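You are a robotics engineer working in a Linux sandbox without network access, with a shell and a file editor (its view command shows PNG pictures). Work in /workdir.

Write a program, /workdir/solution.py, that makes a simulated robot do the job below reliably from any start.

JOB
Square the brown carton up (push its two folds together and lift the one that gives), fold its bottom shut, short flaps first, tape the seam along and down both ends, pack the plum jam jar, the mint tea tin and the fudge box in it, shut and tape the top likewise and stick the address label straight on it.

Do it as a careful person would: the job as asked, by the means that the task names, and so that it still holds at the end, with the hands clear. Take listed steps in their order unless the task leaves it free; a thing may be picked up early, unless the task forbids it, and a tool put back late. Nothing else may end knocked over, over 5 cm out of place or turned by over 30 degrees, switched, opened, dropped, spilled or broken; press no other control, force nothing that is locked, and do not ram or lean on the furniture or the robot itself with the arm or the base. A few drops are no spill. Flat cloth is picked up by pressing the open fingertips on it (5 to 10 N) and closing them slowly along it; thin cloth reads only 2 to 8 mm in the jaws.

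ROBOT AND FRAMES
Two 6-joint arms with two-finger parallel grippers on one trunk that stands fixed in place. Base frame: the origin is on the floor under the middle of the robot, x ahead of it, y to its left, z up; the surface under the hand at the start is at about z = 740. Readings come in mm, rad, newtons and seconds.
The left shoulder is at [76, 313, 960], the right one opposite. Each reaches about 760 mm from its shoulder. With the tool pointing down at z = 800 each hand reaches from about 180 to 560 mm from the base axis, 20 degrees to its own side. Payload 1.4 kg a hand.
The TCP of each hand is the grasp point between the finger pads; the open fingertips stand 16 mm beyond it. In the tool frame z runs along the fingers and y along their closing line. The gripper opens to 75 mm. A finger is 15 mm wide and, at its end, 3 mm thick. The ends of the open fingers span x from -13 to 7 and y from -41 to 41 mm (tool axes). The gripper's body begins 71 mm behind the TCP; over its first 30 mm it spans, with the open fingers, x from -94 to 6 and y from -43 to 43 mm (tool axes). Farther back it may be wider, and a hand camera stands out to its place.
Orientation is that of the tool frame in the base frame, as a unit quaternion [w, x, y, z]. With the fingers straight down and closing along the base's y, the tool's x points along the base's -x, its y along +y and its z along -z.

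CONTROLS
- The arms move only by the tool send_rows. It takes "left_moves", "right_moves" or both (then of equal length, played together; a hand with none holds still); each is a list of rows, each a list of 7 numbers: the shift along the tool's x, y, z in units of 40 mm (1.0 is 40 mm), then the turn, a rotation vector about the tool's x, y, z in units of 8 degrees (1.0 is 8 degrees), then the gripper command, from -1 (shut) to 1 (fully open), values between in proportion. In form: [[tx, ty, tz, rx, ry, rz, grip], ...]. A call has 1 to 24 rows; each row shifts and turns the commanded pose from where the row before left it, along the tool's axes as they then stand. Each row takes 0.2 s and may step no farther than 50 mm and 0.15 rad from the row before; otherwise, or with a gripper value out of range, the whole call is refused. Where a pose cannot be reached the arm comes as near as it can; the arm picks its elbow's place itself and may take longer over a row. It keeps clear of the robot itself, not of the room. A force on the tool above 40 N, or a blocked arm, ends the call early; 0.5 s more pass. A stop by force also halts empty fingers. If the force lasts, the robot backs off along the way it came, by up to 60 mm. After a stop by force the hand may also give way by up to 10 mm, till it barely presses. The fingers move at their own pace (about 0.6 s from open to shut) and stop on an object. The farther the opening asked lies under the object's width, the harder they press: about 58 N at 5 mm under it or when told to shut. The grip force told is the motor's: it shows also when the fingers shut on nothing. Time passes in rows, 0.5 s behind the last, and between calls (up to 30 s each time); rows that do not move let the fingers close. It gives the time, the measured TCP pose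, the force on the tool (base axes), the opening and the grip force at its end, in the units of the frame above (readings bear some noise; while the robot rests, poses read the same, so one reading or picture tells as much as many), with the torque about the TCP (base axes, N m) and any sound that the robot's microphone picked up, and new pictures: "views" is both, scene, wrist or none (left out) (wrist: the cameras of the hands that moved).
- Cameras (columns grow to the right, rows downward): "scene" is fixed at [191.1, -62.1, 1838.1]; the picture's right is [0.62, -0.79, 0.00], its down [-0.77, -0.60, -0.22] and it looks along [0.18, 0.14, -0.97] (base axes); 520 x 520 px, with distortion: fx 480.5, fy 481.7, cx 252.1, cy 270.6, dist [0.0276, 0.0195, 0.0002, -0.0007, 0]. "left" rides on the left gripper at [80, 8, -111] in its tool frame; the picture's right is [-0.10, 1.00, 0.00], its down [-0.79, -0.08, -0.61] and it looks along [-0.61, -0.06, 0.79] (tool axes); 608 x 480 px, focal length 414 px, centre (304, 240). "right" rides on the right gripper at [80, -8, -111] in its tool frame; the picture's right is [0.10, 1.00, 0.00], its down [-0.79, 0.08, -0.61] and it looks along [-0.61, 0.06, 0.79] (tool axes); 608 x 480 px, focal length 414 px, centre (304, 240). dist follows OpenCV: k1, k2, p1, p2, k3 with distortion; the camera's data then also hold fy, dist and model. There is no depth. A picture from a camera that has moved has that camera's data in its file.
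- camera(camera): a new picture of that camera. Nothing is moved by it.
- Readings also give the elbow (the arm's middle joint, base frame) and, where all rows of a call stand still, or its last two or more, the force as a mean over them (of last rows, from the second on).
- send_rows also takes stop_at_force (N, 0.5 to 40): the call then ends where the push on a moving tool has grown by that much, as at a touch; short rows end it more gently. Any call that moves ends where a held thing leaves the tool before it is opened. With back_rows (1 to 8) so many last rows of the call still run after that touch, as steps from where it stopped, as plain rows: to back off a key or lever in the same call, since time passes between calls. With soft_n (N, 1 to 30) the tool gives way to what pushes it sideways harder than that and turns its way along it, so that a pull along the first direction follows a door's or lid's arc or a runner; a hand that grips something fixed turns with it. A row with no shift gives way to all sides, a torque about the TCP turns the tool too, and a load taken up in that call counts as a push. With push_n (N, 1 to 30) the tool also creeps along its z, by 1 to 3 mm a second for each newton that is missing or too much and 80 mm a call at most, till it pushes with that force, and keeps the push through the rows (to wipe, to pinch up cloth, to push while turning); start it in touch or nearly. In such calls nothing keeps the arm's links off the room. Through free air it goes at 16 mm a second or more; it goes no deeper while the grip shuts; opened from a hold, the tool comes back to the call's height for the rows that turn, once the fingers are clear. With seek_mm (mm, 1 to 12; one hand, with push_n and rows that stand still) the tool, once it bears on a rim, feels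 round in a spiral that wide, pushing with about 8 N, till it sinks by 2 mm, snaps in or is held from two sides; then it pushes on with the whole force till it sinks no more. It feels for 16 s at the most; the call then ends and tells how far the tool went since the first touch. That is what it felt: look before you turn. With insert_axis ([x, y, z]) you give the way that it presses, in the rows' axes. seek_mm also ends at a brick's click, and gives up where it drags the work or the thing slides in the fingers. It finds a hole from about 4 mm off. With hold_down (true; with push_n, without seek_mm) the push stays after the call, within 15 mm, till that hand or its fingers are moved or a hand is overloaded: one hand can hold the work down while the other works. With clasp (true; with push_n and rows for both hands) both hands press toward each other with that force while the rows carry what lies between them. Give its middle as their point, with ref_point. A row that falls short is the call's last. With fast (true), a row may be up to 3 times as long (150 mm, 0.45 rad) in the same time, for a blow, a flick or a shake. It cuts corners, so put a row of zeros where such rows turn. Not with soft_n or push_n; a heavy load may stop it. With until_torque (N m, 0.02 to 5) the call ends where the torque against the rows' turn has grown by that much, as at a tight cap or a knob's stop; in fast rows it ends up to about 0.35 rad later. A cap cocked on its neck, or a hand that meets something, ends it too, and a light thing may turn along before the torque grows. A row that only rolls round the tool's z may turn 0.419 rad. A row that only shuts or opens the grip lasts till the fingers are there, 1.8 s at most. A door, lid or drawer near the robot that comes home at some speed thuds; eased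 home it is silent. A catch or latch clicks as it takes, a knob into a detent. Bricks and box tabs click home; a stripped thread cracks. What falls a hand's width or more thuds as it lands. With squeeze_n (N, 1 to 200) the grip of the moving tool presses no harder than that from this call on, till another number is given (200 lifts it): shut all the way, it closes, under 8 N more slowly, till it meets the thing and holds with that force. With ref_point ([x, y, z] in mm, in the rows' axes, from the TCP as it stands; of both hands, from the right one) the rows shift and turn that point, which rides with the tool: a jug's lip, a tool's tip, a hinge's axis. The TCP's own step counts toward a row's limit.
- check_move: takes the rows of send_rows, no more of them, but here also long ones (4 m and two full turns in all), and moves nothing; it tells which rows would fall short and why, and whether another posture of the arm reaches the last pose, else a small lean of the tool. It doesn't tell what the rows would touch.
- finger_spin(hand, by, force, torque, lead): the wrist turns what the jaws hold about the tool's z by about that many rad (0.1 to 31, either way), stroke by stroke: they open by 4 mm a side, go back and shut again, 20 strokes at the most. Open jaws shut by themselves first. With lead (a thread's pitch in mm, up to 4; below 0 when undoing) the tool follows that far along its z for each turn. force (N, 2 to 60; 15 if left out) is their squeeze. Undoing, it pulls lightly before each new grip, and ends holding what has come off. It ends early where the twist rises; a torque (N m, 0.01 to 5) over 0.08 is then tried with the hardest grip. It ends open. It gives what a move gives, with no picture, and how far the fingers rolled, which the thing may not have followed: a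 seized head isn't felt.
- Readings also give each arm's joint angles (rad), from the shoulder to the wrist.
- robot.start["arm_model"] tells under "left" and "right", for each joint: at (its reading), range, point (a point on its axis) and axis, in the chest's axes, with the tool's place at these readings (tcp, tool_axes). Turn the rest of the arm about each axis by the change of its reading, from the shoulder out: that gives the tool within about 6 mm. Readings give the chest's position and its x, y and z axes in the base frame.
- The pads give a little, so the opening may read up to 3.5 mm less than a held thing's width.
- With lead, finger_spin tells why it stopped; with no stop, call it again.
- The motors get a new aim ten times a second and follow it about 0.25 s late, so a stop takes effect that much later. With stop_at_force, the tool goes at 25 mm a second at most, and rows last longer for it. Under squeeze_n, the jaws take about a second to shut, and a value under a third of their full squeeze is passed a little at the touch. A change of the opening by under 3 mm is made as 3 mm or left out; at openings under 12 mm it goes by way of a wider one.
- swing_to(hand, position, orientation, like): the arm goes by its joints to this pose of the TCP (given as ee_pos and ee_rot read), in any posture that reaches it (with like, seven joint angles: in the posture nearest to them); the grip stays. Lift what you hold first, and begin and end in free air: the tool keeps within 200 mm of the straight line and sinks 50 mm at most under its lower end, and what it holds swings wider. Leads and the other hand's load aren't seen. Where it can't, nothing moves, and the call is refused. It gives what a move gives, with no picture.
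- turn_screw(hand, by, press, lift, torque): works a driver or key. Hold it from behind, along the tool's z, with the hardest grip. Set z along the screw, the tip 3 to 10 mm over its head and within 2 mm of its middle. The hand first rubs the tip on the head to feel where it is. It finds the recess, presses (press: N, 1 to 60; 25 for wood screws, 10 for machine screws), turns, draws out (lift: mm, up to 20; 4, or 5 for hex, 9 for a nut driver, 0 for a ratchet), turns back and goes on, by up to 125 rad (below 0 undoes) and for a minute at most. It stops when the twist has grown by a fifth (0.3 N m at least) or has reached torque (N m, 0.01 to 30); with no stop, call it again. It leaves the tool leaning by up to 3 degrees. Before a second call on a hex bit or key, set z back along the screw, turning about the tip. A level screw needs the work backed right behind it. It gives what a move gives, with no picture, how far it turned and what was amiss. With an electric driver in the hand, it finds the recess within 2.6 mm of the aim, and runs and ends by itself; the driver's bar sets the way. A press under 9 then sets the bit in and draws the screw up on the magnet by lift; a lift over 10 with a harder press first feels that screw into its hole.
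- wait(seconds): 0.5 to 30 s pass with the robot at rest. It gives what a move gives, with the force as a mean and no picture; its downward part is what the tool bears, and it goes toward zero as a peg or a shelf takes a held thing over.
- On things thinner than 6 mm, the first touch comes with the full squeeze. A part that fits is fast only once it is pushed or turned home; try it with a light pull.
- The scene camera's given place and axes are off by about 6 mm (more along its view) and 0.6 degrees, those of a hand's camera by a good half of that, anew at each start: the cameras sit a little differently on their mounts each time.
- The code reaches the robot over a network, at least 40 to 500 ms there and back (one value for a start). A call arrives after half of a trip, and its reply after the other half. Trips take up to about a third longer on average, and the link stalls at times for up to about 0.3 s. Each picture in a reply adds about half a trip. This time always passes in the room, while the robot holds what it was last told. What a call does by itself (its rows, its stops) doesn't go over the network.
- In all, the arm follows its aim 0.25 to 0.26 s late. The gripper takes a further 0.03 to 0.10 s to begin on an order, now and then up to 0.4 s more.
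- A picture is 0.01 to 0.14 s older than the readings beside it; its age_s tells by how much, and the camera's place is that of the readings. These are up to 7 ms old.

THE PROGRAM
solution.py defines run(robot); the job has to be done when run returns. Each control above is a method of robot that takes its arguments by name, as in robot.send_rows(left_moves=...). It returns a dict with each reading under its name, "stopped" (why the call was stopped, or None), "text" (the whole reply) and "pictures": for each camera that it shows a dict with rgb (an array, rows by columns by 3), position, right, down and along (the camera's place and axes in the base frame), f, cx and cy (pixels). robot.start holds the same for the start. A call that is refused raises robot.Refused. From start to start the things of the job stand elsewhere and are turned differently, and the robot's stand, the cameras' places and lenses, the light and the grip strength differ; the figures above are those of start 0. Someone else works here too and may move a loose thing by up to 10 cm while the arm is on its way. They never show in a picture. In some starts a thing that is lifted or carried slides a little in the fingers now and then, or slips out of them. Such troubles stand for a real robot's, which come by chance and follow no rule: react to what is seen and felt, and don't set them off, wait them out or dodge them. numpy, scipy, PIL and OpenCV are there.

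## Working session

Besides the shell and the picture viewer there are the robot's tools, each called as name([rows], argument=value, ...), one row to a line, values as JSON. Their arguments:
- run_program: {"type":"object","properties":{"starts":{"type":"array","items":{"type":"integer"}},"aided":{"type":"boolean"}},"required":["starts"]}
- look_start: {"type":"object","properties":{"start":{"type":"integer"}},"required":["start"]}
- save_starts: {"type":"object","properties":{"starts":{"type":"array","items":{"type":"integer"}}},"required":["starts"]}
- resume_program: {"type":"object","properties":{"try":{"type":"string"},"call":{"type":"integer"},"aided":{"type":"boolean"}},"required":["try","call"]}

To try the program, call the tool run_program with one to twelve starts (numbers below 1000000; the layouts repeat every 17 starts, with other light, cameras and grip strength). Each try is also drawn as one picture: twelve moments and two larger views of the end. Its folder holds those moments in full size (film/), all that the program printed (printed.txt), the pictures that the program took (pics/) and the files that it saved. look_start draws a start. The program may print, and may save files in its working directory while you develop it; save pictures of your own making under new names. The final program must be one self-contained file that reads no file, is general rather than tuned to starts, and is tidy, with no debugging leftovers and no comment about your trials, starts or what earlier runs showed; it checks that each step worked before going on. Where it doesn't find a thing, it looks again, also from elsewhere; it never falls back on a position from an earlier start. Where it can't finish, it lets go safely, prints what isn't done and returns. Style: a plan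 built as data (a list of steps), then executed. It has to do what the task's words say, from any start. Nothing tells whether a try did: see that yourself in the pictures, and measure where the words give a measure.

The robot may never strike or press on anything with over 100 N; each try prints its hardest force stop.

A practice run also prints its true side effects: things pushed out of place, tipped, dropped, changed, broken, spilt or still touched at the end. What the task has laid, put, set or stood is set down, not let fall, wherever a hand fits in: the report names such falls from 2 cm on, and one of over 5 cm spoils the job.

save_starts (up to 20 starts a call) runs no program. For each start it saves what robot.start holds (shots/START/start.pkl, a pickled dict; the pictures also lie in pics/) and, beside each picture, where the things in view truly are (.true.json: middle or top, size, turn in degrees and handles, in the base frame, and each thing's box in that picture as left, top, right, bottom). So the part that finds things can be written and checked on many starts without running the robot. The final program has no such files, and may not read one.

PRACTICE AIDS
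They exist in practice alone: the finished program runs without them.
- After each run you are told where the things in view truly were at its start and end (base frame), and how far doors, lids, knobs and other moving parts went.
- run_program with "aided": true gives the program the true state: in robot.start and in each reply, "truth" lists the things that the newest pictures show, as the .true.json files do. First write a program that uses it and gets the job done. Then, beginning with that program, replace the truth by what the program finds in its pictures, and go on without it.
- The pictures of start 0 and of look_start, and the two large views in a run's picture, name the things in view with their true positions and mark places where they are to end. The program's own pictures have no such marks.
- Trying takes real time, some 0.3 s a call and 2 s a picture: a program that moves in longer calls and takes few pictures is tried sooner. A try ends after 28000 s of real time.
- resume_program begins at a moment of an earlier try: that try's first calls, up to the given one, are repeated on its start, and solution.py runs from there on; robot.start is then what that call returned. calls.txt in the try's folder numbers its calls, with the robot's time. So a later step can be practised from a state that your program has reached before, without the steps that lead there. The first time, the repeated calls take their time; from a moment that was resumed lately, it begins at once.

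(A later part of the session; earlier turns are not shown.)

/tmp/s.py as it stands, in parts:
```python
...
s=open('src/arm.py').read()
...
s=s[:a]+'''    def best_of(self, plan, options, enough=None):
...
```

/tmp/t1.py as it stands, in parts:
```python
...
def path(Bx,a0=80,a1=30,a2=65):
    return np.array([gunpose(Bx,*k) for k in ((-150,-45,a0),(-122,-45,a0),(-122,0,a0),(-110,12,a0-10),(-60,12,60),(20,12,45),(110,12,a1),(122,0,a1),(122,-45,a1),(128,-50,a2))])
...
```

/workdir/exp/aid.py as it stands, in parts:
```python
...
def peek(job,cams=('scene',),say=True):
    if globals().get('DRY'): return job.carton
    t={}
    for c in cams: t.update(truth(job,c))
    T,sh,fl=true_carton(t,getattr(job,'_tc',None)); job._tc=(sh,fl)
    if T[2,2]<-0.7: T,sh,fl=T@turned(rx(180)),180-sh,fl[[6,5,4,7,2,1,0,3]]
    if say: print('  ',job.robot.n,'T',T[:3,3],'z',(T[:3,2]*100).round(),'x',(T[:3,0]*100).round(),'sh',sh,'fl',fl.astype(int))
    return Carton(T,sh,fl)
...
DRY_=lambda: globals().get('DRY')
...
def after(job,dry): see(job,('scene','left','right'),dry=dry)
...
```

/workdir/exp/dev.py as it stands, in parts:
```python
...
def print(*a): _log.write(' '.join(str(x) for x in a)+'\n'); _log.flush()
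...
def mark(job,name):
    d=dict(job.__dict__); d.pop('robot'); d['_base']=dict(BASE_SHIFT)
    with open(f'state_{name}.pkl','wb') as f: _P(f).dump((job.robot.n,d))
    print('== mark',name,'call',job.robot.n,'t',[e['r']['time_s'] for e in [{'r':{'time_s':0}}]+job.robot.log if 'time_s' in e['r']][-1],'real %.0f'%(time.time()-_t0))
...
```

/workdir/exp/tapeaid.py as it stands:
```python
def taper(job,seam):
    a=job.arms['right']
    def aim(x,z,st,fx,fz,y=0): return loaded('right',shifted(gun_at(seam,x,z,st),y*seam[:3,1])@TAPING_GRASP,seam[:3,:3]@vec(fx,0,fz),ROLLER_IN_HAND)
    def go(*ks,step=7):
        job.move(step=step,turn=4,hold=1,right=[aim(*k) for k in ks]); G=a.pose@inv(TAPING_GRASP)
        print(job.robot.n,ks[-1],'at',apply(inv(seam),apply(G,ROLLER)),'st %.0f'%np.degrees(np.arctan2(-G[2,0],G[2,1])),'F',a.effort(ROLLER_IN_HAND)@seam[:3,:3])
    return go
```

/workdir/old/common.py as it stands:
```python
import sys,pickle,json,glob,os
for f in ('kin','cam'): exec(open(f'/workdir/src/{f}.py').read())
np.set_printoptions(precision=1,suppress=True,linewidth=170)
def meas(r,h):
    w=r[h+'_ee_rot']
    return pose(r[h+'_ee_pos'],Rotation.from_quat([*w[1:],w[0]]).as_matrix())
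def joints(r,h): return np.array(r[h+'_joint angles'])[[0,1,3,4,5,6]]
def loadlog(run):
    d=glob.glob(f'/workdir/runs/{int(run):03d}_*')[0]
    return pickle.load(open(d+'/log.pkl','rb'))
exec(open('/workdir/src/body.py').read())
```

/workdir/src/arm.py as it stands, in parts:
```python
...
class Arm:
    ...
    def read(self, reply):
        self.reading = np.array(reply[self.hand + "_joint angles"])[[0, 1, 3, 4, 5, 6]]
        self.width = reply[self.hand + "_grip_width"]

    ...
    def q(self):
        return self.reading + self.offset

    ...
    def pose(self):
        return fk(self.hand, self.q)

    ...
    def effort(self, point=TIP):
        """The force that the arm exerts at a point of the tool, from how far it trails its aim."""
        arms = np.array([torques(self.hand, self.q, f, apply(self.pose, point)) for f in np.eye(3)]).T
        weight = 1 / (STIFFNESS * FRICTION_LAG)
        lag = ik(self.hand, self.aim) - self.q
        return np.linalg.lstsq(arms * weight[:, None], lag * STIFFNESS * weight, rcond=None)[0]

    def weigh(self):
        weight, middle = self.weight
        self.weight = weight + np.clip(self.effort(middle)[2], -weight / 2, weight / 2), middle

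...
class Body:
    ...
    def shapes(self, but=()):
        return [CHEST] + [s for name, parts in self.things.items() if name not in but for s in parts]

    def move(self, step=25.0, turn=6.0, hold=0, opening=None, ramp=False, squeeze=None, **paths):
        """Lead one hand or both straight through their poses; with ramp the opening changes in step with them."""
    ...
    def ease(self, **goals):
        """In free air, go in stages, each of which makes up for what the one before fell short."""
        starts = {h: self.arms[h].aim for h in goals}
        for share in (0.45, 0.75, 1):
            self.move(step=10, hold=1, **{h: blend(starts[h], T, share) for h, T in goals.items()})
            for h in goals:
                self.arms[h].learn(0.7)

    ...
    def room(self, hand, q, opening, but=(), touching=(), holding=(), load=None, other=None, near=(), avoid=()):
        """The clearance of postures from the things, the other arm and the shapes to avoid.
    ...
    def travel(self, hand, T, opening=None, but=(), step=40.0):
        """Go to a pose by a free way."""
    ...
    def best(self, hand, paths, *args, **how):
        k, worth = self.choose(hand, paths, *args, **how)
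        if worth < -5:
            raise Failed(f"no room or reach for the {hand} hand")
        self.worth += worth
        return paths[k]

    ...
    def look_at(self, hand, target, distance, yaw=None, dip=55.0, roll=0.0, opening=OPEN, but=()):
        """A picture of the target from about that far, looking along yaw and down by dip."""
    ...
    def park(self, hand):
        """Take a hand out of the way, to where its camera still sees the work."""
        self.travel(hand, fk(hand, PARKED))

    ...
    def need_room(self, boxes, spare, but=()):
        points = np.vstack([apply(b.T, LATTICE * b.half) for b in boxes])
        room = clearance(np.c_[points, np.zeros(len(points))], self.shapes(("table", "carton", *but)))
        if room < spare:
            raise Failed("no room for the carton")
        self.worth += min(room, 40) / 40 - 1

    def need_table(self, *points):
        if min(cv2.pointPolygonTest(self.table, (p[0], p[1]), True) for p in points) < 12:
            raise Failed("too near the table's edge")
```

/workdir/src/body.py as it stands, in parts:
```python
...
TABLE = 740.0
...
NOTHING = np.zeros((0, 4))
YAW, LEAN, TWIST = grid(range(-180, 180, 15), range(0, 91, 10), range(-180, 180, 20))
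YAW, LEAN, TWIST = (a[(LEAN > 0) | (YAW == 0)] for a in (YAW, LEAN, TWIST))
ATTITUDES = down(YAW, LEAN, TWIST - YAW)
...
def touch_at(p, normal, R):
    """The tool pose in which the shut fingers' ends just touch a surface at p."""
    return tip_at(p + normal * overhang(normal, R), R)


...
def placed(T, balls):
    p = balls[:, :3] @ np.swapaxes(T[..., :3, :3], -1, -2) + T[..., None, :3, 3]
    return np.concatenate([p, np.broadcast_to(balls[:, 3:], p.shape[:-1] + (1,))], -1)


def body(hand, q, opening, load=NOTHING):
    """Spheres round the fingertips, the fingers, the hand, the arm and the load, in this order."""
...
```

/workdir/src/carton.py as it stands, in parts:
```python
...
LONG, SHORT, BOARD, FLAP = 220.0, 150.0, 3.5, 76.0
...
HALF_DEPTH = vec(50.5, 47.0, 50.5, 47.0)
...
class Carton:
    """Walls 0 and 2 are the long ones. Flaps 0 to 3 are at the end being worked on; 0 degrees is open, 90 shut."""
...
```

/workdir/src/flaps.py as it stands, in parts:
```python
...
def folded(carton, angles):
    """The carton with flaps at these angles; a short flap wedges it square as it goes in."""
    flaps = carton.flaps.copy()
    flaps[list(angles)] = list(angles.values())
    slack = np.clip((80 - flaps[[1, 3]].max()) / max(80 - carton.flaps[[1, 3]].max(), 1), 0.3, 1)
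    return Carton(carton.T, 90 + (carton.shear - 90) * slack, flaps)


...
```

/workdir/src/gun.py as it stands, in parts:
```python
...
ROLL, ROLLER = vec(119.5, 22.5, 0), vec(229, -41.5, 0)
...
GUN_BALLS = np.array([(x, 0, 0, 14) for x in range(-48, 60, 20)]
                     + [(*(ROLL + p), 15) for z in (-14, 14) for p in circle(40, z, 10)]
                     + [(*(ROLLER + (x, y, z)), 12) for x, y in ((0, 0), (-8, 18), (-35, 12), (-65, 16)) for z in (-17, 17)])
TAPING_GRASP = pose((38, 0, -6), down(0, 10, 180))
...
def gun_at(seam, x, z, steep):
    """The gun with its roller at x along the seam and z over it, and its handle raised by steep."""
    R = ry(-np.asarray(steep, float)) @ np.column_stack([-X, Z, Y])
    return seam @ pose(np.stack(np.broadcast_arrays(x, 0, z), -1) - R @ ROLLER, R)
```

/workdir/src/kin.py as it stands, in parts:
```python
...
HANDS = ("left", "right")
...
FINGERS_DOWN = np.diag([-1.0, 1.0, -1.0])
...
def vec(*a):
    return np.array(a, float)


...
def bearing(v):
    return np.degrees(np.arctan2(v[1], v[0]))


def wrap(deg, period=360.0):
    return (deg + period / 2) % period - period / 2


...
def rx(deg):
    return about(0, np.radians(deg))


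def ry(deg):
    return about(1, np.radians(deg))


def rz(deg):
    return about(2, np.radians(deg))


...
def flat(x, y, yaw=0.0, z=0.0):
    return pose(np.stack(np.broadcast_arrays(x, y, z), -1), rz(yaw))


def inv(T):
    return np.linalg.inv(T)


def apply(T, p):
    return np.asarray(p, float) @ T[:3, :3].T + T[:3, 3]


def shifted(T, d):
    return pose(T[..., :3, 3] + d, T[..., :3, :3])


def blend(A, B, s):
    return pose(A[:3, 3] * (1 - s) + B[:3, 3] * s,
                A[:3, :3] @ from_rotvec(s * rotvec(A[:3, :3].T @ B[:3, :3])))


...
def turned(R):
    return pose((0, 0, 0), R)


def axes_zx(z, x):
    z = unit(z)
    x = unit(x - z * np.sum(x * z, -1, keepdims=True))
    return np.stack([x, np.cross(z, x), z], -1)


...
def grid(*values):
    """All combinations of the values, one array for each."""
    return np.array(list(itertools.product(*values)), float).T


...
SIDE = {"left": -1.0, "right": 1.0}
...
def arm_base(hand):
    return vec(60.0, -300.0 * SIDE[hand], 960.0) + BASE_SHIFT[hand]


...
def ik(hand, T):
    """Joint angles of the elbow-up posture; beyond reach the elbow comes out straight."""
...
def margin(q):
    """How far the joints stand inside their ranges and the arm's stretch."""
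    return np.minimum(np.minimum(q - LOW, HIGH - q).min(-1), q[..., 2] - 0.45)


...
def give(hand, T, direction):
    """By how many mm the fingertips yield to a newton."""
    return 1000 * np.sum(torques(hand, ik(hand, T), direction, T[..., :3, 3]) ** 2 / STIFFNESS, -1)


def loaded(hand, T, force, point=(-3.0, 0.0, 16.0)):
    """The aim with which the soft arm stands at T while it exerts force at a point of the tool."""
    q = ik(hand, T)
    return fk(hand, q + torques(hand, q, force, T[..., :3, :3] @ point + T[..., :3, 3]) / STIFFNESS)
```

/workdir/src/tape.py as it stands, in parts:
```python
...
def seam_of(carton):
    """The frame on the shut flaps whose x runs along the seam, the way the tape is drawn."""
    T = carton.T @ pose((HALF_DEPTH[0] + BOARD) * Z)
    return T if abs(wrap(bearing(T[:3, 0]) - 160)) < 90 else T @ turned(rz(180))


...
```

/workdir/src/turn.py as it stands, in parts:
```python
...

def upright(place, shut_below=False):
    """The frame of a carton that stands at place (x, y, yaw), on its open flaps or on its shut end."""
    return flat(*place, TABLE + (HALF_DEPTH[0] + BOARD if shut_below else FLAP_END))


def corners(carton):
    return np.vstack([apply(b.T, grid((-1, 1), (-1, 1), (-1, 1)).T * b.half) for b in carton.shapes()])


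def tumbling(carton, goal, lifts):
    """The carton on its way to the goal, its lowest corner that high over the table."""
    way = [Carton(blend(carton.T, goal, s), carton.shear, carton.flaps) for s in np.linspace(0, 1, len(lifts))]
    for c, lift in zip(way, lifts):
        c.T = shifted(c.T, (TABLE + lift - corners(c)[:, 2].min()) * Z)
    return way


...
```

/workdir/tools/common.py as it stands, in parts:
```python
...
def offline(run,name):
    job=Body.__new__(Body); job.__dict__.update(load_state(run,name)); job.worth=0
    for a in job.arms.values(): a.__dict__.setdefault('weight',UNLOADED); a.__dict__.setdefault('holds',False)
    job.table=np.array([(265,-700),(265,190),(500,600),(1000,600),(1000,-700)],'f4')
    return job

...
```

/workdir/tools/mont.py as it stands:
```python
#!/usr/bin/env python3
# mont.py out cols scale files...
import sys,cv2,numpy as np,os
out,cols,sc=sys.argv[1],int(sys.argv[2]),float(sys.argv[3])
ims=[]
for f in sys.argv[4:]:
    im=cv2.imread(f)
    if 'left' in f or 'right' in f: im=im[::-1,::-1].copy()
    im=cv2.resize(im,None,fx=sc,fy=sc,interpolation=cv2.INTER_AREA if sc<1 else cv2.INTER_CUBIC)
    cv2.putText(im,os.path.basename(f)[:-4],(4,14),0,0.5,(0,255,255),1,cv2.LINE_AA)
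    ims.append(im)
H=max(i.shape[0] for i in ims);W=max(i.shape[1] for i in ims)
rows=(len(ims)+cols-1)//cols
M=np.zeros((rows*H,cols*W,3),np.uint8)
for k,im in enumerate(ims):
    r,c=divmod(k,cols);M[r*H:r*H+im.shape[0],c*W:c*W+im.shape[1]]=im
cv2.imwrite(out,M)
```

```bash
cd /workdir && D=$(tools/last); cat $D/out.txt; python3 tools/mont.py /tmp/m.png 2 0.7 $(ls $D/pics/*left.png | tail -2)
```

```text
  NOTE 272 heard: rip
272 (100, 12.5, 26, 0.8, -5) at [98.5  8.7  4.6] st 26 F [ 0.5 -0.6 -4.7]
== mark steady call 272 t 526.1 real 26
273 (112, 12.5, 26, 0.6, -2.5) at [112.    6.7   7.5] st 26 F [-0.1 -0.8 -2.6]
274 (np.float64(123.25), np.float64(8.825317547305485), 26, np.float64(-0.7303847577293365), np.float64(-2.4650635094610966)) at [115.7  10.8   7.1] st 25 F [ 0.6  0.2 -1.8]
275 (np.float64(127.82531754730549), np.float64(4.250000000000002), 26, np.float64(-1.8650635094610963), np.float64(-1.7696152422706635)) at [113.3  15.9   6.7] st 24 F [-0.3 -0.6 -1.7]
276 (np.float64(129.5), np.float64(-1.9999999999999993), 26, np.float64(-2.5), np.float64(-0.6000000000000001)) at [108.3  19.1   7.3] st 23 F [ 0.3 -0.3 -0.7]
277 (129, -14, 26, -2.5, -0.8) at [106.4  13.4   6.5] st 22 F [-0.1 -0.4 -2.5]
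  NOTE 278 heard: rip
278 (129, -26, 26, -2.5, -0.8) at [103.9  10.2   5.2] st 21 F [-0.  -0.4 -3.8]
279 (129, -38, 26, -2.5, -0.8) at [101.3   7.8   3.8] st 20 F [-0.  -0.5 -5.1]
  NOTE 280 heard: rip
280 (127, -52, 26, -4, -1) at [89.9 12.3  3. ] st 17 F [-0.  -0.2 -6.4]
   281 T [450.5  19.7 865.8] z [  0.  -0. 100.] x [ 94. -33.  -0.] sh 89.8 fl [90 90 90 90  1  0  1  1]
== mark down call 281 t 535.7 real 50
  NOTE 282 heard: rip
282 (127, -54, 42, -4, -0.8) at [74.8  6.9  6.8] st 33 F [-0.4 -1.6 -6.4]
283 (127, -54, 54, -4, -0.8) at [66.  -5.5  9.7] st 44 F [-0.1 -1.6 -6. ]
284 (132, -54, 54, 0, -0.5) at [108.9 -30.   11.8] st 49 F [ 0.4 -1.9 -6.4]
285 (150, -50, 54, 0, 0) at [139.6 -23.9  -2.3] st 51 F [ 0. -1. -4.]
== mark cut call 285 t 543.7 real 68
  NOTE 288 heard: snap
   292 T [449.9  22.8 865.9] z [  0.  -0. 100.] x [ 95. -31.  -0.] sh 89.8 fl [90 90 90 90  0  0  1  1]
```

View /tmp/m.png

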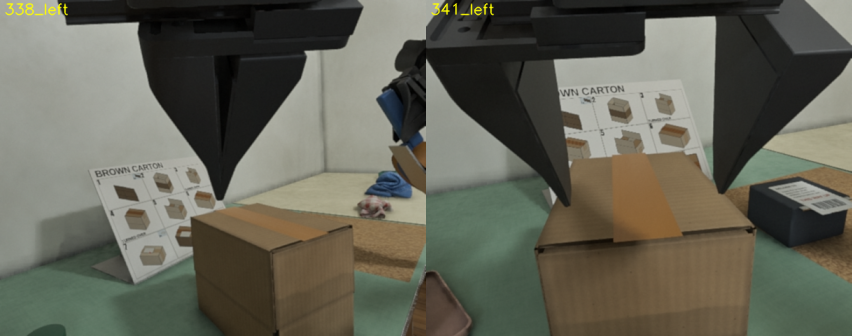

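```bash
cd /workdir && cat > exp/p3.py <<'EOF'
RESUME=('58','steady')
def main(job):
    true=seam_of(job.carton); seam=shifted(true,vec(4.3,7.5,3.4)); go=taper(job,seam); L=job.arms['left']; ex=seam[:3,0]; path=job.path
    go((113,12.5,26,0.6,-3.5))
    go((114,12.5,26,0.5,0),(144,14,26,0.5,0))
    go((144,-22,26,0,-0.7))
    go((131,-22,26,0,-0.7))
    go((131,-24,26,-5,-1.2))
    go((131,-52,26,-5,-1.8)); peek(job,('scene',)); mark(job,'down')
    for st in (42,54): go((131,-54,st,-5,-1.5))
    go((136,-54,54,0,-0.5))
    go((155,-50,54,0,0)); mark(job,'cut')
    job.move(step=10,left=path[0])
    if not DRY_():
        job.park('left'); job.travel('right',gun_at(seam,0,150,70)@TAPING_GRASP); job.park('right'); after(job,None)
        job.look_at('left',apply(seam,(100,0,-20)),230,bearing(-ex),35); mark(job,'taped')
EOF
tools/b exp/p3.py
```

```text
resume 058_start10 call 272
```

resume_program(try="058_start10", call=272, aided=true)

```text
start 10: the program ran to its end; ended at 562 s after 20 calls; force stops 0; side effects: pk gun is still touched; picture: runs/059_start10/film.png
truly, at the start (base frame, mm): brown carton middle [449.0, 54.0, 742.0], turned -93.0 degrees; plum jam jar middle [568.0, 406.0, 778.0], turned -66.0 degrees; brown carton inside top [404.0, 57.0, 818.0], turned -93.0 degrees; mint tea tin middle [611.0, 310.0, 779.0], turned -66.0 degrees; fudge box middle [513.0, 320.0, 764.0], turned -64.0 degrees; address label middle [485.0, -311.0, 815.0], turned -96.0 degrees; brown carton back bottom flap middle [352.0, -91.0, 751.0], turned to 0.0 degrees (shut 90.0, open 0.0); brown carton back wall middle [441.0, -95.0, 751.0], turned to 178.0 degrees (shut 90.0, open 0.0); brown carton front bottom flap middle [360.0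, 59.0, 742.0], turned to 0.0 degrees (shut 90.0, open 0.0); brown carton left bottom flap middle [366.0, 94.0, 748.0], turned to 0.0 degrees (shut 90.0, open 0.0); brown carton left wall middle [451.0, 89.0, 748.0], turned to 2.0 degrees (shut 90.0, open 0.0); brown carton back top flap middle [530.0, -100.0, 751.0], turned to 0.0 degrees (shut 90.0, open 0.0); brown carton front top flap middle [538.0, 50.0, 742.0], turned to 0.0 degrees (shut 90.0, open 0.0); brown carton left top flap middle [536.0, 85.0, 748.0], turned to 0.0 degrees (shut 90.0, open 0.0); label feeder middle [511.0, -314.0, 777.0], turned -96.0 degrees
truly, at the end (base frame, mm): brown carton middle [415.0, -44.0, 866.0], turned -19.0 degrees; plum jam jar middle [568.0, 406.0, 778.0], turned -66.0 degrees; brown carton inside top [440.0, 29.0, 911.0], turned -19.0 degrees; mint tea tin middle [611.0, 310.0, 779.0], turned -66.0 degrees; fudge box middle [513.0, 320.0, 764.0], turned -64.0 degrees; address label middle [485.0, -311.0, 815.0], turned -96.0 degrees; blue tape gun middle [287.0, -350.0, 996.0], turned -137.0 degrees; brown carton left bottom flap middle [371.0, 53.0, 913.0], turned to 90.0 degrees (shut 90.0, open 0.0); brown carton left wall middle [335.0, 65.0, 866.0], turned to 89.8 degrees (shut 90.0, open 0.0); brown carton back bottom flap middle [453.0, 65.0, 917.0], turned to 90.3 degrees (shut 90.0, open 0.0); brown carton front bottom flap middle [428.0, -8.0, 917.0], turned to 90.3 degrees (shut 90.0, open 0.0); brown carton back wall middle [466.0, 101.0, 866.0], turned to 90.2 degrees (shut 90.0, open 0.0); brown carton left top flap middle [336.0, 65.0, 782.0], turned to 1.3 degrees (shut 90.0, open 0.0); brown carton right bottom flap middle [510.0, 5.0, 913.0],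 turned to 90.0 degrees (shut 90.0, open 0.0); brown carton front top flap middle [416.0, -43.0, 778.0], turned to 0.7 degrees (shut 90.0, open 0.0); brown carton right wall middle [546.0, -8.0, 866.0], turned to 89.8 degrees (shut 90.0, open 0.0)
truly, parts that move: brown carton back bottom flap turns from 90 (shut) to 0 (open) degrees: 0 at the start, 0 to 90.3 on the way, 90.3 at the end; brown carton back wall turns from 90 (shut) to 0 (open) degrees: 178 at the start, 90.2 to 178 on the way, 90.2 at the end; brown carton front bottom flap turns from 90 (shut) to 0 (open) degrees: 0 at the start, 0 to 90.3 on the way, 90.3 at the end; brown carton left bottom flap turns from 90 (shut) to 0 (open) degrees: 0 at the start, 0 to 90 on the way, 90 at the end; brown carton left wall turns from 90 (shut) to 0 (open) degrees: 2 at the start, 2 to 89.8 on the way, 89.8 at the end; brown carton back top flap turns from 90 (shut) to 0 (open) degrees: 0 at the start, 0 to 1.8 on the way, 1.6 at the end; brown carton front top flap turns from 90 (shut) to 0 (open) degrees: 0 at the start, 0 to 0.7 on the way, 0.7 at the end; brown carton left top flap turns from 90 (shut) to 0 (open) degrees: 0 at the start, 0 to 1.3 on the way, 1.3 at the end
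```

```bash
cd /workdir && D=$(tools/last); cat $D/out.txt; python3 tools/mont.py /tmp/m.png 2 0.7 $(ls $D/pics/*left.png | tail -2)
```

```text
273 (113, 12.5, 26, 0.6, -3.5) at [110.6   7.3   6.3] st 26 F [ 1.5  0.5 -2.6]
274 (144, 14, 26, 0.5, 0) at [142.9   1.9  14.7] st 26 F [ 0.7  0.3 -0.3]
275 (144, -22, 26, 0, -0.7) at [141.2   6.9 -23.7] st 26 F [ 0.  -0.5 -0.6]
  NOTE 276 heard: rip
276 (131, -22, 26, 0, -0.7) at [134.2  -0.2 -23.1] st 26 F [-0.5 -0.1 -0.8]
277 (131, -24, 26, -5, -1.2) at [132.4   2.4 -23.9] st 26 F [-5.3 -0.4 -1.2]
  NOTE 278 heard: rip
278 (131, -52, 26, -5, -1.8) at [132.8   1.5 -49.3] st 26 F [-5.7 -0.8 -2.2]
   279 T [450.5  19.7 865.8] z [  0.  -0. 100.] x [ 94. -33.  -0.] sh 89.8 fl [90 90 90 90  1  0  1  1]
== mark down call 279 t 537.2 real 46
280 (131, -54, 42, -5, -1.5) at [132.4  -0.5 -49. ] st 42 F [-6.8 -2.1 -4.1]
  NOTE 281 heard: snap
281 (131, -54, 54, -5, -1.5) at [132.1   7.8 -58.3] st 54 F [-5.7 -1.6 -2.9]
282 (136, -54, 54, 0, -0.5) at [137.9   3.9 -57.3] st 54 F [0.9 1.8 1.7]
283 (155, -50, 54, 0, 0) at [152.7   1.7 -48.2] st 54 F [-0.1 -0.5 -0.8]
== mark cut call 283 t 545.3 real 63
   290 T [440.4  28.6 865.9] z [  0.  -0. 100.] x [ 95. -33.  -0.] sh 89.8 fl [90 90 90 90  0  0  1  1]
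== mark taped call 292 t 561.7 real 88
```

View /tmp/m.png

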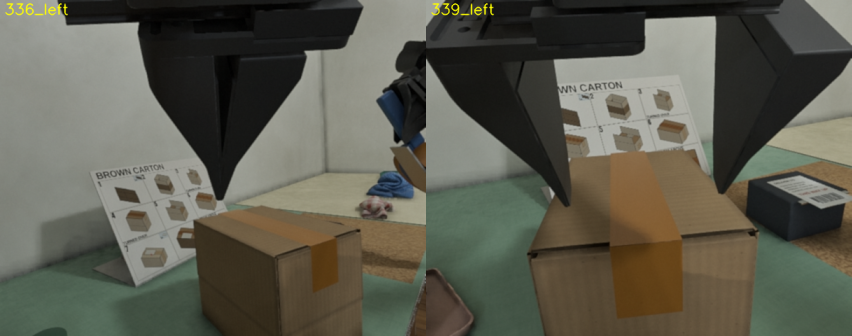

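```bash
cd /workdir && cp src/tape.py old/tape1.py && cat > src/tape.py <<'EOF'

# ---------------------------------------------------------------- taping

# The roller's way: along the seam, over it, the handle's slope, and the push along the seam and upward.
# It goes round the corners through the air, where under pressure the soft arm would throw it off.
UP_FIRST_END = np.array([(-143, -50, 78, 0, 0), (-128, -50, 78, 0, 0), (-124, -50, 78, 7, 0), (-124, -14, 78, 7, 0.7),
                         (-128, -8, 78, 0.3, 0.5)])
ONTO_TOP = np.array([(-130, 17, 78, 0, 0.5), (-100, 17, 78, 0.7, 0.3), (-98, 12.5, 78, 1, 0), (-96, 12.5, 78, 1.2, -6),
                     (-56, 12.5, 78, 1, -6)])
ALONG_TOP = np.array([(14, 12.5, 60, 0.8, -6), (79, 12.5, 42, 0.8, -6)])
OFF_TOP = np.array([(94, 12.5, 34, 0.8, -5), (107, 12.5, 34, 0.6, -3.5), (108, 12.5, 34, 0.5, 0), (140, 14, 34, 0.5, 0),
                    (140, -21, 34, 0, -0.7), (125, -21, 34, 0, -0.7)])
DOWN_LAST_END = np.array([(125, -23, 34, -5, -1.2), (125, -50, 34, -5, -1.8)])
CUT = np.array([(125, -52, 46, -5, -1.5), (125, -52, 60, -5, -1.5), (130, -52, 60, 0, -0.5), (150, -48, 60, 0, 0)])


def seam_of(carton):
    """The frame on the shut flaps whose x runs along the seam, the way the tape is drawn: towards the robot."""
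    T = carton.T @ pose((HALF_DEPTH[0] + BOARD) * Z)
    return T if T[:2, 0] @ (T[:2, 3] - arm_base("right")[:2] * (1, 0.5)) < 0 else T @ turned(rz(180))


def gun_way(job, seam, keys):
    """The right hand's poses for a stretch of the roller's way, and the aims that give its push."""
    poses = gun_at(seam, *keys.T[:3]) @ inv(job.gun_in_hand)
    pushes = keys[:, 3:] @ seam[:3, (0, 2)].T
    return poses, loaded("right", poses, pushes, apply(job.gun_in_hand, ROLLER))


def gun_bulk(job, seam, *stretches):
    poses = np.vstack(gun_way(job, seam, np.vstack(stretches)))
    return body("right", ik("right", poses), 22, placed(job.gun_in_hand, GUN_BALLS)).reshape(-1, 4)


def plan_hold_shut(job, carton):
    """The left hand's way down onto both long flaps, a fingertip on each."""
    seam = seam_of(carton)
    along, lean, tilt, side = grid(range(30, 81, 10), range(-40, 61, 10), (-8, 0, 8), (0, 180))
    R = seam[:3, :3] @ rx(tilt) @ ry(lean) @ rz(side) @ FINGERS_DOWN
    paths = shifted(touch_at(apply(seam, along[:, None] * X), Z, R)[:, None], np.outer((110, 62, 0), Z))
    cost = abs(tilt) / 16 + np.maximum(give("left", paths[:, 2], Z) - 4, 0) / 3 + along / 150
    return job.best("left", paths, 66, cost, want=25, other=gun_bulk(job, seam, UP_FIRST_END[:3:2], ONTO_TOP[::4]), but=("carton",))


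def plan_steadying(job, carton):
    """The left hand's way down onto the taped top, behind the gun."""
    seam = seam_of(carton)
    along, n = grid(range(-80, 21, 20), np.flatnonzero(LEAN <= 60))
    R = ATTITUDES[n.astype(int)]
    paths = shifted(touch_at(apply(seam, along[:, None] * X), Z, R)[:, None], np.outer((45, 0), Z))
    cost = np.maximum(give("left", paths[:, 1], Z) - 5, 0) / 2 + along / 300 + 0.3
    return job.best("left", paths, 0, cost, want=25, touching=("carton",),
                    other=gun_bulk(job, seam, ALONG_TOP[1:], OFF_TOP[3:4], DOWN_LAST_END[1:], CUT[1:2]))


def plan_taping(job, carton):
    poses, aims = gun_way(job, seam_of(carton), np.vstack([UP_FIRST_END, ONTO_TOP, ALONG_TOP, OFF_TOP, DOWN_LAST_END, CUT]))
    job.best("right", poses[None], 22, want=25, but=("arm", "carton", "gun"), load=placed(job.gun_in_hand, GUN_BALLS))
    job.best("right", aims[None], 22, but=("arm", *job.things), want=1e-3, load=NOTHING)
    return plan_hold_shut(job, carton), plan_steadying(job, carton)


def tape_seam(job):
    """Run the gun up one end, along the seam and down the other end, while the left hand holds the carton."""
    seam = seam_of(job.carton)
    hold, steady = plan_taping(job, job.carton)

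    def roll(keys):
        job.move(step=7, turn=4, hold=1, right=gun_way(job, seam, keys)[1])
        G = job.arms["right"].pose @ job.gun_in_hand
        print(job.robot.n,keys[-1],'at',apply(inv(seam),apply(G,ROLLER)),'F',job.arms["right"].effort(apply(job.gun_in_hand,ROLLER))@seam[:3,:3])

    def brace(T, push):
        job.move(step=6, left=loaded("left", T, push * seam[:3, 0] - 13 * Z))

    job.travel("left", hold[0], 72)
    job.ease(left=hold[1])
    job.move(step=7, hold=1, opening=30, ramp=True, left=loaded("left", hold[2], -12 * Z))
    start = gun_way(job, seam, UP_FIRST_END)[0][0]
    job.travel("right", shifted(start, -18 * seam[:3, 0]))
    job.ease(right=start)
    job.arms["right"].weigh()
    held = job.arms["left"].pose
    brace(held, -3)
    roll(UP_FIRST_END[:3])
    roll(UP_FIRST_END[3:])
    brace(held, 0)
    roll(ONTO_TOP)
    job.move(step=10, left=shifted(held, 50 * Z))
    job.carton = folded(job.carton, {0: 90, 2: 90})
    job.things["carton"] = job.carton.shapes()
    job.park("left")
    roll(ALONG_TOP)
    job.travel("left", steady[0], 0)
    job.move(step=8, left=steady[1])
    brace(steady[1], 1.5)
    roll(OFF_TOP)
    roll(DOWN_LAST_END)
    roll(CUT)
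    job.move(step=10, left=[loaded("left", steady[1], -3 * Z), steady[0]])
EOF
cat > /tmp/g.py <<'EOF'
exec(open('/workdir/tools/common.py').read())
job=offline('59','taped'); job.gun_in_hand=inv(TAPING_GRASP)
print({k:[(s.T[:3,3].round().tolist()) for s in v][:2] for k,v in job.things.items() if k!='carton' and k!='gun'})
for low in (False,True):
  for yaw in (-35,-20,-5,10):
    o=[]
    for x in (400,440,480,520):
      for y in (-50,10,70):
        c=Carton(upright((x,y,yaw),low),90,[90]*4+[90*low]*4); job.things['carton']=c.shapes(); job.worth=0; w=[]
        try:
            seam=seam_of(c)
            poses, aims = gun_way(job, seam, np.vstack([UP_FIRST_END, ONTO_TOP, ALONG_TOP, OFF_TOP, DOWN_LAST_END, CUT]))
            w.append('%.2f/%d'%(min(margin(ik('right',aims)).min(),margin(ik('right',poses)).min()),job.room('right',ik('right',poses),22,but=('arm','carton','leaflet'),load=placed(job.gun_in_hand,GUN_BALLS)).min()))
            plan_hold_shut(job,c); w.append('%.1f'%job.worth); job.worth=0; plan_steadying(job,c); w.append('%.1f'%job.worth)
        except Failed: w.append('X')
        o.append(','.join(w))
      o.append('|')
    print(low,yaw,' '.join(o))
EOF
time python3 /tmp/g.py
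```

```text
{'table': [[500.0, 0.0, 640.0]], 'feeder': [[511.0, -314.0, 778.0], [485.0, -311.0, 814.0]], 'tray': [[554.0, 339.0, 746.0]], 'plum jam jar': [[568.0, 406.0, 778.0]], 'mint tea tin': [[611.0, 310.0, 779.0]], 'fudge box': [[513.0, 320.0, 764.0]], 'leaflet': [[879.0, -108.0, 851.0]]}
False -35 0.61/57,-0.8,-1.0 0.65/57,-0.7,X 0.66/57,-0.6,X | 0.63/60,-0.9,-2.0 0.76/60,-0.8,X 0.75/60,-0.7,X | 0.65/79,-1.0,X 0.76/79,-0.9,X 0.84/79,-0.8,X | 0.64/105,-1.2,X 0.75/105,-1.0,X 0.61/105,-0.9,X |
False -20 0.29/47,-0.7,-0.4 0.50/47,-0.6,-0.2 0.70/47,-0.5,-0.6 | 0.29/61,-0.8,-1.0 0.50/61,-0.7,-0.6 0.66/61,-0.7,-1.1 | 0.31/81,-1.0,-1.6 0.52/81,-0.9,-1.2 0.49/81,-0.8,-1.6 | 0.36/95,-1.1,-2.7 0.24/95,-1.0,-1.8 -0.21/81,-0.9,-2.3 |
False -5 0.05/43,-0.7,-0.3 0.19/43,-0.5,-0.0 0.39/43,-0.5,-0.0 | 0.06/66,-0.9,-0.9 0.20/66,-0.6,-0.4 0.29/66,-0.5,-0.1 | -0.03/82,-1.1,-1.5 -0.21/82,-0.8,-0.9 -0.21/77,-0.7,-0.5 | -0.21/71,-1.2,-2.2 -0.21/69,-0.9,-1.6 -0.21/67,-0.8,-1.1 |
False 10 -0.20/29,-3.0,-0.2 0.04/44,-1.0,-0.0 -0.21/44,-0.4,-0.0 | -0.21/53,X -0.21/67,-1.3,-0.1 -0.21/67,-0.6,-0.0 | -0.21/73,X -0.21/71,-1.5,-0.8 -0.21/68,-0.7,-0.3 | -0.21/70,X -0.21/68,-1.7,-1.3 -0.21/66,-0.9,-1.0 |
True -35 0.38/-14,-1.0,-0.7 0.50/-14,-1.0,X 0.63/-14,-1.0,X | 0.35/1,-0.8,-1.9 0.48/1,-0.7,X 0.62/1,-0.6,X | 0.35/22,-1.0,-2.7 0.48/22,-0.8,X 0.62/22,-0.7,X | 0.36/43,-1.1,X 0.49/44,-1.0,X 0.63/43,-0.8,X |
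True -20 0.16/-14,-1.2,-0.2 0.28/-14,-1.1,-0.0 0.40/-14,-1.1,-0.6 | 0.17/5,-0.8,-0.6 0.27/5,-0.6,-0.3 0.39/5,-0.5,-1.1 | 0.17/13,-0.9,-1.5 0.27/13,-0.8,-0.8 0.39/13,-0.7,-1.4 | 0.18/37,-1.1,-1.9 0.28/37,-0.9,-1.4 0.40/37,-0.8,-2.2 |
True -5 -0.17/-12,-1.7,-0.1 0.05/-12,-1.6,-0.0 0.21/-12,-1.5,-0.0 | -0.15/9,-0.9,-0.5 0.07/9,-0.7,-0.1 0.21/9,-0.7,-0.0 | -0.09/12,-1.0,-1.1 0.12/12,-0.7,-0.7 0.22/12,-0.6,-0.1 | -0.21/36,-1.2,-1.7 -0.21/36,-0.9,-1.3 -0.21/36,-0.8,-0.8 |
True 10 -0.56/-46,-3.6,-0.0 -0.21/-3,-1.7,-0.0 -0.01/-3,-1.1,-0.0 | -0.23/9,X -0.15/9,-1.2,-0.0 -0.21/9,-0.5,-0.0 | -0.21/21,X -0.21/21,-1.4,-0.4 -0.21/21,-0.7,-0.1 | -0.21/25,X -0.21/29,-1.8,-1.2 -0.21/29,-1.0,-0.5 |
real	1m21.254s
user	1m1.650s
sys	0m19.397s
```

```bash
cd /workdir && cat >> src/turn.py <<'EOF'


def plan_turning(job, carton, goal, sense):
    """Both hands' ways as they clamp the long walls with open fingers and roll the carton over onto the goal."""
    shares = np.r_[0, 0, np.linspace(0, 1, 9), 1, 1]
    lifts = np.r_[0, 0, 8, 18, 22, 22, 22, 22, 22, 18, 8, 0, 0]
    start = flat(*carton.T[:2, 3], bearing(carton.T[:3, 0]))
    goal = upright((*goal[:2], bearing(start[:3, 0]) + wrap(goal[2] - bearing(start[:3, 0]), 180)))
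    way = [Carton(blend(start, goal, s) @ turned(ry(180 * sense * s)), carton.shear, carton.flaps) for s in shares]
    for c, lift in zip(way, lifts):
        c.T = shifted(c.T, (TABLE + lift - corners(c)[:, 2].min()) * Z)
        job.need_room(c.shapes(), 10)
    job.need_table(*corners(way[-1]))
    spin, *tilts = grid(range(0, 360, 15), *[range(-45, 46, 15)] * 3)
    tilts = np.transpose(tilts) @ np.array([np.interp(shares, (0, 0.5, 1), row) for row in np.eye(3)])
    R = rz(spin)[:, None] @ ry(tilts) @ FINGERS_DOWN
    grips = touch_at(np.outer(np.r_[40, np.zeros(len(way) - 2), 40], Z), Z, R)
    cost = np.abs(tilts).max(1) / 90 + np.ptp(tilts, axis=1) / 180
    paths, walls = {}, [c.shapes() for c in way]
    for hand in HANDS:
        out = -SIDE[hand] * np.sign(start[1, 1]) * Y
        face = pose(out * (SHORT / 2 + BOARD) - CLAMP_LEVEL * Z, axes_zx(out, X))
        paths[hand] = job.best(hand, np.array([c.T @ face for c in way]) @ grips, CLAMP_OPENING, cost, also=walls, but=("arm", "carton"))
    return paths, way
EOF
sed -i 's/^def upright(place/CLAMP_LEVEL, CLAMP_OPENING, CLAMP_FORCE = 20.0, 50.0, 6.0\n\n\ndef upright(place/' src/turn.py
cat > /tmp/g.py <<'EOF'
exec(open('/workdir/tools/common.py').read())
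job=offline('59','taped')
for sense in (1,-1):
  for goal in ((480,10,-20),(440,10,-20),(420,10,-10),(400,10,0)):
    job.worth=0; t=time.time()
    try:
        P,way=plan_turning(job,job.carton,vec(*goal),sense)
        print(sense,goal,'%.1f'%job.worth,'%.1fs'%(time.time()-t))
        for h in HANDS: q=ik(h,P[h]); print('  ',h,(margin(q)*100).round().tolist(),np.degrees(q[[1,6,-2]]).round().tolist())
    except Failed as e: print(sense,goal,e,'%.1fs'%(time.time()-t))
EOF
time python3 /tmp/g.py
```

```text
1 (480, 10, -20) no room or reach for the left hand 0.1s
1 (440, 10, -20) no room or reach for the left hand 0.1s
1 (420, 10, -10) no room or reach for the left hand 0.1s
1 (400, 10, 0) no room or reach for the left hand 0.1s
-1 (480, 10, -20) no room or reach for the left hand 0.1s
-1 (440, 10, -20) no room or reach for the left hand 0.1s
-1 (420, 10, -10) no room or reach for the left hand 0.1s
-1 (400, 10, 0) no room or reach for the left hand 0.1s
real	0m1.356s
user	0m1.310s
sys	0m0.181s
```

```bash
cd /workdir && cat > /tmp/g.py <<'EOF'
exec(open('/workdir/tools/common.py').read())
job=offline('59','taped')
spins=np.arange(0,360,15); tilts=np.arange(-50,51,5)
sp,ti=grid(spins,tilts)
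for place,z in (((440,20,-20),846),((480,10,-20),815),((400,0,0),915),((340,0,0),915),((440,0,0),915),((440,0,0),830)):
  print(place,z)
  for hand in HANDS:
    out=-SIDE[hand]*Y
    F=flat(*place,z)@pose(out*78.5,axes_zx(out,X))
    T=F@touch_at(np.zeros(3),Z,rz(sp)@ry(ti)@FINGERS_DOWN); q=ik(hand,T); m=margin(q)
    room=job.room(hand,q,50,but=('arm','carton'))
    ok=((m>0.12)&(room>8)).reshape(len(spins),-1)
    print('  ',hand[0],' '.join('%d:%s'%(s,('%d..%d'%(tilts[o].min(),tilts[o].max()))) for s,o in zip(spins,ok) if o.any()))
EOF
time python3 /tmp/g.py
```

```text
(440, 20, -20) 846
   l 0:-30..-30 15:-50..-25 30:-50..-20 45:-50..-25 60:-50..-25 75:-50..-25 90:-50..-35 195:30..50 210:35..50 225:35..50 240:35..50 255:35..50 270:35..50
   r 15:15..35
(480, 10, -20) 815
   l 15:-50..-25 30:-50..-30 45:-50..-30 60:-50..-30 75:-50..-30 195:25..50 210:30..50 225:35..50 240:35..50 255:35..50 270:45..50
   r 
(400, 0, 0) 915
   l 15:-50..-5 30:-50..-5 45:-50..-10 60:-50..-15 75:-50..-15 90:-50..-20 105:-50..-20 120:-45..-20 135:-25..-15 150:-15..-15 195:45..50 210:5..50 225:5..50 240:5..50 255:5..50 270:5..50 285:10..50 300:10..40 315:15..20
   r 45:15..25 60:10..45 75:35..50 90:45..50 105:50..50 120:45..50 135:35..45 150:5..45 165:50..50 210:-15..-15 225:-30..-20 240:-50..-20 255:-50..-20 270:-50..-20 285:-50..-15 300:-50..-15 315:-50..-10 330:-50..-5 345:-30..-5
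(340, 0, 0) 915
   l 30:-50..-5 45:-50..-10 60:-50..-15 75:-50..-20 90:-50..-20 105:-50..-20 120:-50..-20 135:-40..-20 150:-20..-15 210:10..50 225:5..50 240:5..50 255:5..50 270:5..50 285:10..50 300:10..50 315:15..30
   r 60:10..50 75:35..50 90:45..50 105:50..50 120:45..50 135:35..50 210:-25..-20 225:-45..-20 240:-50..-25 255:-50..-25 270:-50..-25 285:-50..-20 300:-50..-15 315:-50..-10 330:-35..-10
(440, 0, 0) 915
   l 0:-15..-5 15:-50..-5 30:-50..-5 45:-50..-10 60:-50..-10 75:-50..-15 90:-50..-15 105:-50..-15 120:-35..-15 135:-20..-15 195:5..50 210:5..50 225:5..50 240:5..50 255:5..50 270:10..50 285:10..50 300:15..25 315:15..15
   r 0:-5..-5 45:15..15 60:10..35 75:35..50 90:45..50 120:45..45 135:35..45 150:5..45 165:10..50 225:-25..-15 240:-45..-20 255:-50..-20 270:-50..-15 285:-50..-15 300:-50..-10 315:-50..-10 330:-50..-5 345:-50..-5
(440, 0, 0) 830
   l 15:-20..-5 30:-50..-10 45:-50..-20 60:-50..-20 75:-50..-20 90:-50..-15 105:-50..-20 120:-50..-20 210:10..50 225:10..50 240:10..50 255:15..50 270:15..50 285:15..50 300:15..40 315:15..20
   r 240:-50..-35 255:-50..-25 270:-50..-25 285:-50..-25 300:-50..-25 315:-50..-25 330:-50..-25
real	0m0.962s
user	0m1.016s
sys	0m0.112s
```

```bash
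cd /workdir && python3 - <<'EOF'
s=open('src/turn.py').read()
i=s.index('def plan_turning')
s=s[:i]+'''def plan_quarter_turn(job, carton, goal):
    """Both hands' ways as they clamp the long walls with open fingers and tip the carton into the goal's attitude."""
    way = tumbling(carton, goal, (0, 12, 20, 20, 20, 12, 0))
    for c in way[1:]:
        job.need_room(c.shapes(), 10)
    job.need_table(*corners(way[-1]))
    stages = [way[0], *way, way[-1]]
    level, spin, *tilts = grid(CLAMP_LEVELS, range(0, 360, 15), *[range(-50, 51, 10)] * 2)
    tilts = np.linspace(*tilts, len(way), axis=1)[:, [0, *range(len(way)), -1]]
    grips = touch_at(np.outer(np.r_[35, np.zeros(len(way)), 35], Z), Z, rz(spin)[:, None] @ ry(tilts) @ FINGERS_DOWN)
    cost = np.abs(tilts).max(1) / 90 + np.ptp(tilts, axis=1) / 120
    paths, walls = {}, [c.shapes() for c in stages]
    for hand in HANDS:
        out = -SIDE[hand] * np.sign(carton.T[1, 1]) * Y
        face = pose(out * (SHORT / 2 + BOARD) - level[:, None, None] * Z, axes_zx(out, X))
        paths[hand] = job.best(hand, np.array([c.T for c in stages]) @ face @ grips, CLAMP_OPENING, cost, also=walls, but=("arm", "carton"))
    return paths, way[-1]
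'''
s=s.replace('CLAMP_LEVEL, CLAMP_OPENING, CLAMP_FORCE = 20.0,','CLAMP_LEVELS, CLAMP_OPENING, CLAMP_FORCE = (20.0,),')
open('src/turn.py','w').write(s)
EOF
cat > /tmp/g.py <<'EOF'
exec(open('/workdir/tools/common.py').read())
job=offline('59','taped'); job.arms['right'].load=NOTHING; print(job.things.keys())
def rep(P):
    for h in HANDS: q=ik(h,P[h]); print('  ',h,(margin(q)*100).round().tolist(),np.degrees(q[[1,-2]]).round().tolist(),P[h][[1,-2],:3,2].round(2).tolist())
for sense in (1,-1):
  for mid in ((440,10,-10),(400,10,0),(400,40,-15)):
    job.worth=0; t=time.time()
    try:
        P,c=plan_quarter_turn(job,job.carton,upright(mid)@turned(ry(90*sense)))
        print(sense,mid,'%.1f'%job.worth,'%.1fs'%(time.time()-t)); rep(P)
    except Failed as e: print(sense,mid,e,'%.1fs'%(time.time()-t)); c=tumbling(job.carton,upright(mid)@turned(ry(90*sense)),(0,0))[-1]
    for goal in ((480,10,-20),(440,40,-10)):
      try:
        job.worth=0
        P,_=plan_quarter_turn(job,c,upright(goal)@turned(ry(180)))
        print('  second',goal,'%.1f'%job.worth); rep(P)
      except Failed as e: print('  second',goal,e)
EOF
time python3 /tmp/g.py
```

```text
dict_keys(['table', 'feeder', 'tray', 'plum jam jar', 'mint tea tin', 'fudge box', 'leaflet', 'carton'])
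1 (440, 10, -10) -1.3 0.1s
   left [30.0, 38.0, 43.0, 50.0, 56.0, 61.0, 52.0, 31.0, 20.0] [[2.0, 51.0, 118.0, -55.0, 24.0, 79.0], [6.0, 56.0, 73.0, 70.0, 41.0, 84.0]] [[0.34, -0.93, -0.17], [-0.3, -0.73, -0.62]]
   right [24.0, 35.0, 48.0, 67.0, 78.0, 61.0, 46.0, 33.0, 34.0] [[36.0, 24.0, 155.0, -67.0, 78.0, -54.0], [12.0, 43.0, 95.0, 43.0, 21.0, -42.0]] [[0.62, 0.7, -0.35], [-0.2, 0.91, -0.35]]
  second (480, 10, -20) no room or reach for the left hand
  second (440, 40, -10) -2.5
   left [31.0, 22.0, 57.0, 60.0, 62.0, 62.0, 59.0, 25.0, 16.0] [[5.0, 47.0, 135.0, -75.0, 35.0, 88.0], [5.0, 63.0, 63.0, 74.0, 52.0, 83.0]] [[0.48, -0.86, -0.17], [-0.31, -0.6, -0.74]]
   right [23.0, 31.0, 47.0, 67.0, 69.0, 56.0, 44.0, 33.0, 33.0] [[28.0, 20.0, 157.0, -63.0, 62.0, -61.0], [15.0, 51.0, 91.0, 31.0, 21.0, -33.0]] [[0.5, 0.79, -0.35], [-0.2, 0.91, -0.35]]
1 (400, 10, 0) too near the table's edge 0.0s
  second (480, 10, -20) no room or reach for the left hand
  second (440, 40, -10) no room or reach for the left hand
1 (400, 40, -15) too near the table's edge 0.0s
  second (480, 10, -20) no room or reach for the left hand
  second (440, 40, -10) -2.6
   left [27.0, 14.0, 57.0, 68.0, 68.0, 67.0, 58.0, 25.0, 16.0] [[1.0, 43.0, 146.0, -80.0, 36.0, 84.0], [5.0, 63.0, 63.0, 74.0, 52.0, 83.0]] [[0.55, -0.81, -0.2], [-0.31, -0.6, -0.74]]
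   right [20.0, 30.0, 50.0, 71.0, 64.0, 48.0, 34.0, 22.0, 24.0] [[39.0, 11.0, 158.0, -51.0, 72.0, -43.0], [14.0, 62.0, 75.0, 54.0, 15.0, -38.0]] [[0.47, 0.77, -0.43], [-0.28, 0.93, -0.25]]
-1 (440, 10, -10) -2.6 0.1s
   left [19.0, 31.0, 61.0, 61.0, 49.0, 37.0, 28.0, 16.0, 13.0] [[7.0, 58.0, 62.0, 70.0, 51.0, 74.0], [4.0, 64.0, 105.0, -79.0, 14.0, 90.0]] [[-0.21, -0.61, -0.77], [0.17, -0.98, -0.0]]
   right [34.0, 37.0, 48.0, 58.0, 69.0, 75.0, 59.0, 45.0, 38.0] [[14.0, 37.0, 111.0, 6.0, 23.0, -12.0], [23.0, 23.0, 149.0, -57.0, 57.0, -63.0]] [[-0.05, 0.93, -0.35], [0.5, 0.79, -0.35]]
  second (480, 10, -20) no room or reach for the left hand
  second (440, 40, -10) no room or reach for the left hand
-1 (400, 10, 0) no room or reach for the left hand 0.0s
  second (480, 10, -20) -1.6
   left [31.0, 34.0, 45.0, 53.0, 57.0, 60.0, 62.0, 63.0, 57.0] [[5.0, 53.0, 88.0, 61.0, 28.0, 98.0], [5.0, 52.0, 109.0, -32.0, 38.0, 78.0]] [[-0.25, -0.87, -0.43], [0.4, -0.83, -0.38]]
   right [42.0, 29.0, 36.0, 33.0, 29.0, 29.0, 26.0, 32.0, 27.0] [[10.0, 37.0, 140.0, -51.0, 37.0, 101.0], [9.0, 46.0, 115.0, -27.0, 20.0, 5.0]] [[0.35, 0.87, -0.35], [0.09, 0.97, -0.24]]
  second (440, 40, -10) -1.6
   left [31.0, 34.0, 41.0, 46.0, 51.0, 54.0, 57.0, 58.0, 65.0] [[5.0, 53.0, 88.0, 61.0, 28.0, 98.0], [3.0, 45.0, 133.0, -54.0, 44.0, 85.0]] [[-0.25, -0.87, -0.43], [0.54, -0.75, -0.38]]
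   right [15.0, 22.0, 31.0, 42.0, 56.0, 72.0, 56.0, 29.0, 25.0] [[10.0, 53.0, 82.0, 62.0, 15.0, -61.0], [30.0, 35.0, 150.0, -71.0, 65.0, -59.0]] [[-0.24, 0.94, -0.24], [0.5, 0.79, -0.35]]
-1 (400, 40, -15) no room or reach for the left hand 0.0s
  second (480, 10, -20) no room or reach for the left hand
  second (440, 40, -10) no room or reach for the left hand
real	0m1.445s
user	0m1.535s
sys	0m0.070s
```

```bash
cd /workdir && cat > /tmp/g.py <<'EOF'
exec(open('/workdir/tools/common.py').read())
job=offline('59','taped'); job.arms['right'].load=NOTHING
spins=np.arange(0,360,15); tilts=np.arange(-50,51,5)
sp,ti=grid(spins,tilts)
for place,z in (((440,20,-20),846),((480,10,-20),815),((440,20,-20),915),((440,40,-35),915),((440,40,-35),815)):
  print(place,z)
  for hand in ('right',):
    out=-SIDE[hand]*Y
    F=flat(*place,z)@pose(out*78.5,axes_zx(out,X))
    T=F@touch_at(np.zeros(3),Z,rz(sp)@ry(ti)@FINGERS_DOWN); q=ik(hand,T); m=margin(q)
    room=job.room(hand,q,50,but=('arm','carton'))
    ok=((m>0.12)&(room>8)).reshape(len(spins),-1)
    print('  ',hand[0],' '.join('%d:%s'%(s,('%d..%d'%(tilts[o].min(),tilts[o].max()))) for s,o in zip(spins,ok) if o.any()))
print([(s,(F[:3,:3]@rz(s)@FINGERS_DOWN)[:,0].round(1).tolist()) for s in (0,90)])
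EOF
time python3 /tmp/g.py
```

```text
(440, 20, -20) 846
   r 15:15..35 30:10..45 45:10..50 60:10..50 75:10..50 90:10..50 105:10..50 120:15..50 135:25..50 150:40..50
(480, 10, -20) 815
   r 30:15..40 45:15..50 60:20..50 75:20..50 90:20..50 105:20..50 120:20..50 135:25..50 150:45..50
(440, 20, -20) 915
   r 0:20..20 15:10..35 30:5..45 45:5..50 60:5..50 75:5..50 90:5..50 105:5..50 120:5..50 135:10..50 150:20..50 165:40..50 330:-30..-25
(440, 40, -35) 915
   r 0:40..40 15:15..50 30:10..50 45:10..50 60:5..50 75:5..50 90:5..50 105:5..50 120:10..50 135:10..50 150:20..50 165:30..50 345:-45..-45
(440, 40, -35) 815
   r 15:30..50 30:20..50 45:20..50 60:20..50 75:20..50 90:20..50 105:20..50 120:25..50 135:35..50 150:50..50
[(0, [-0.8, 0.6, 0.0]), (90, [-0.0, 0.0, -1.0])]
real	0m0.676s
user	0m0.783s
sys	0m0.052s
```

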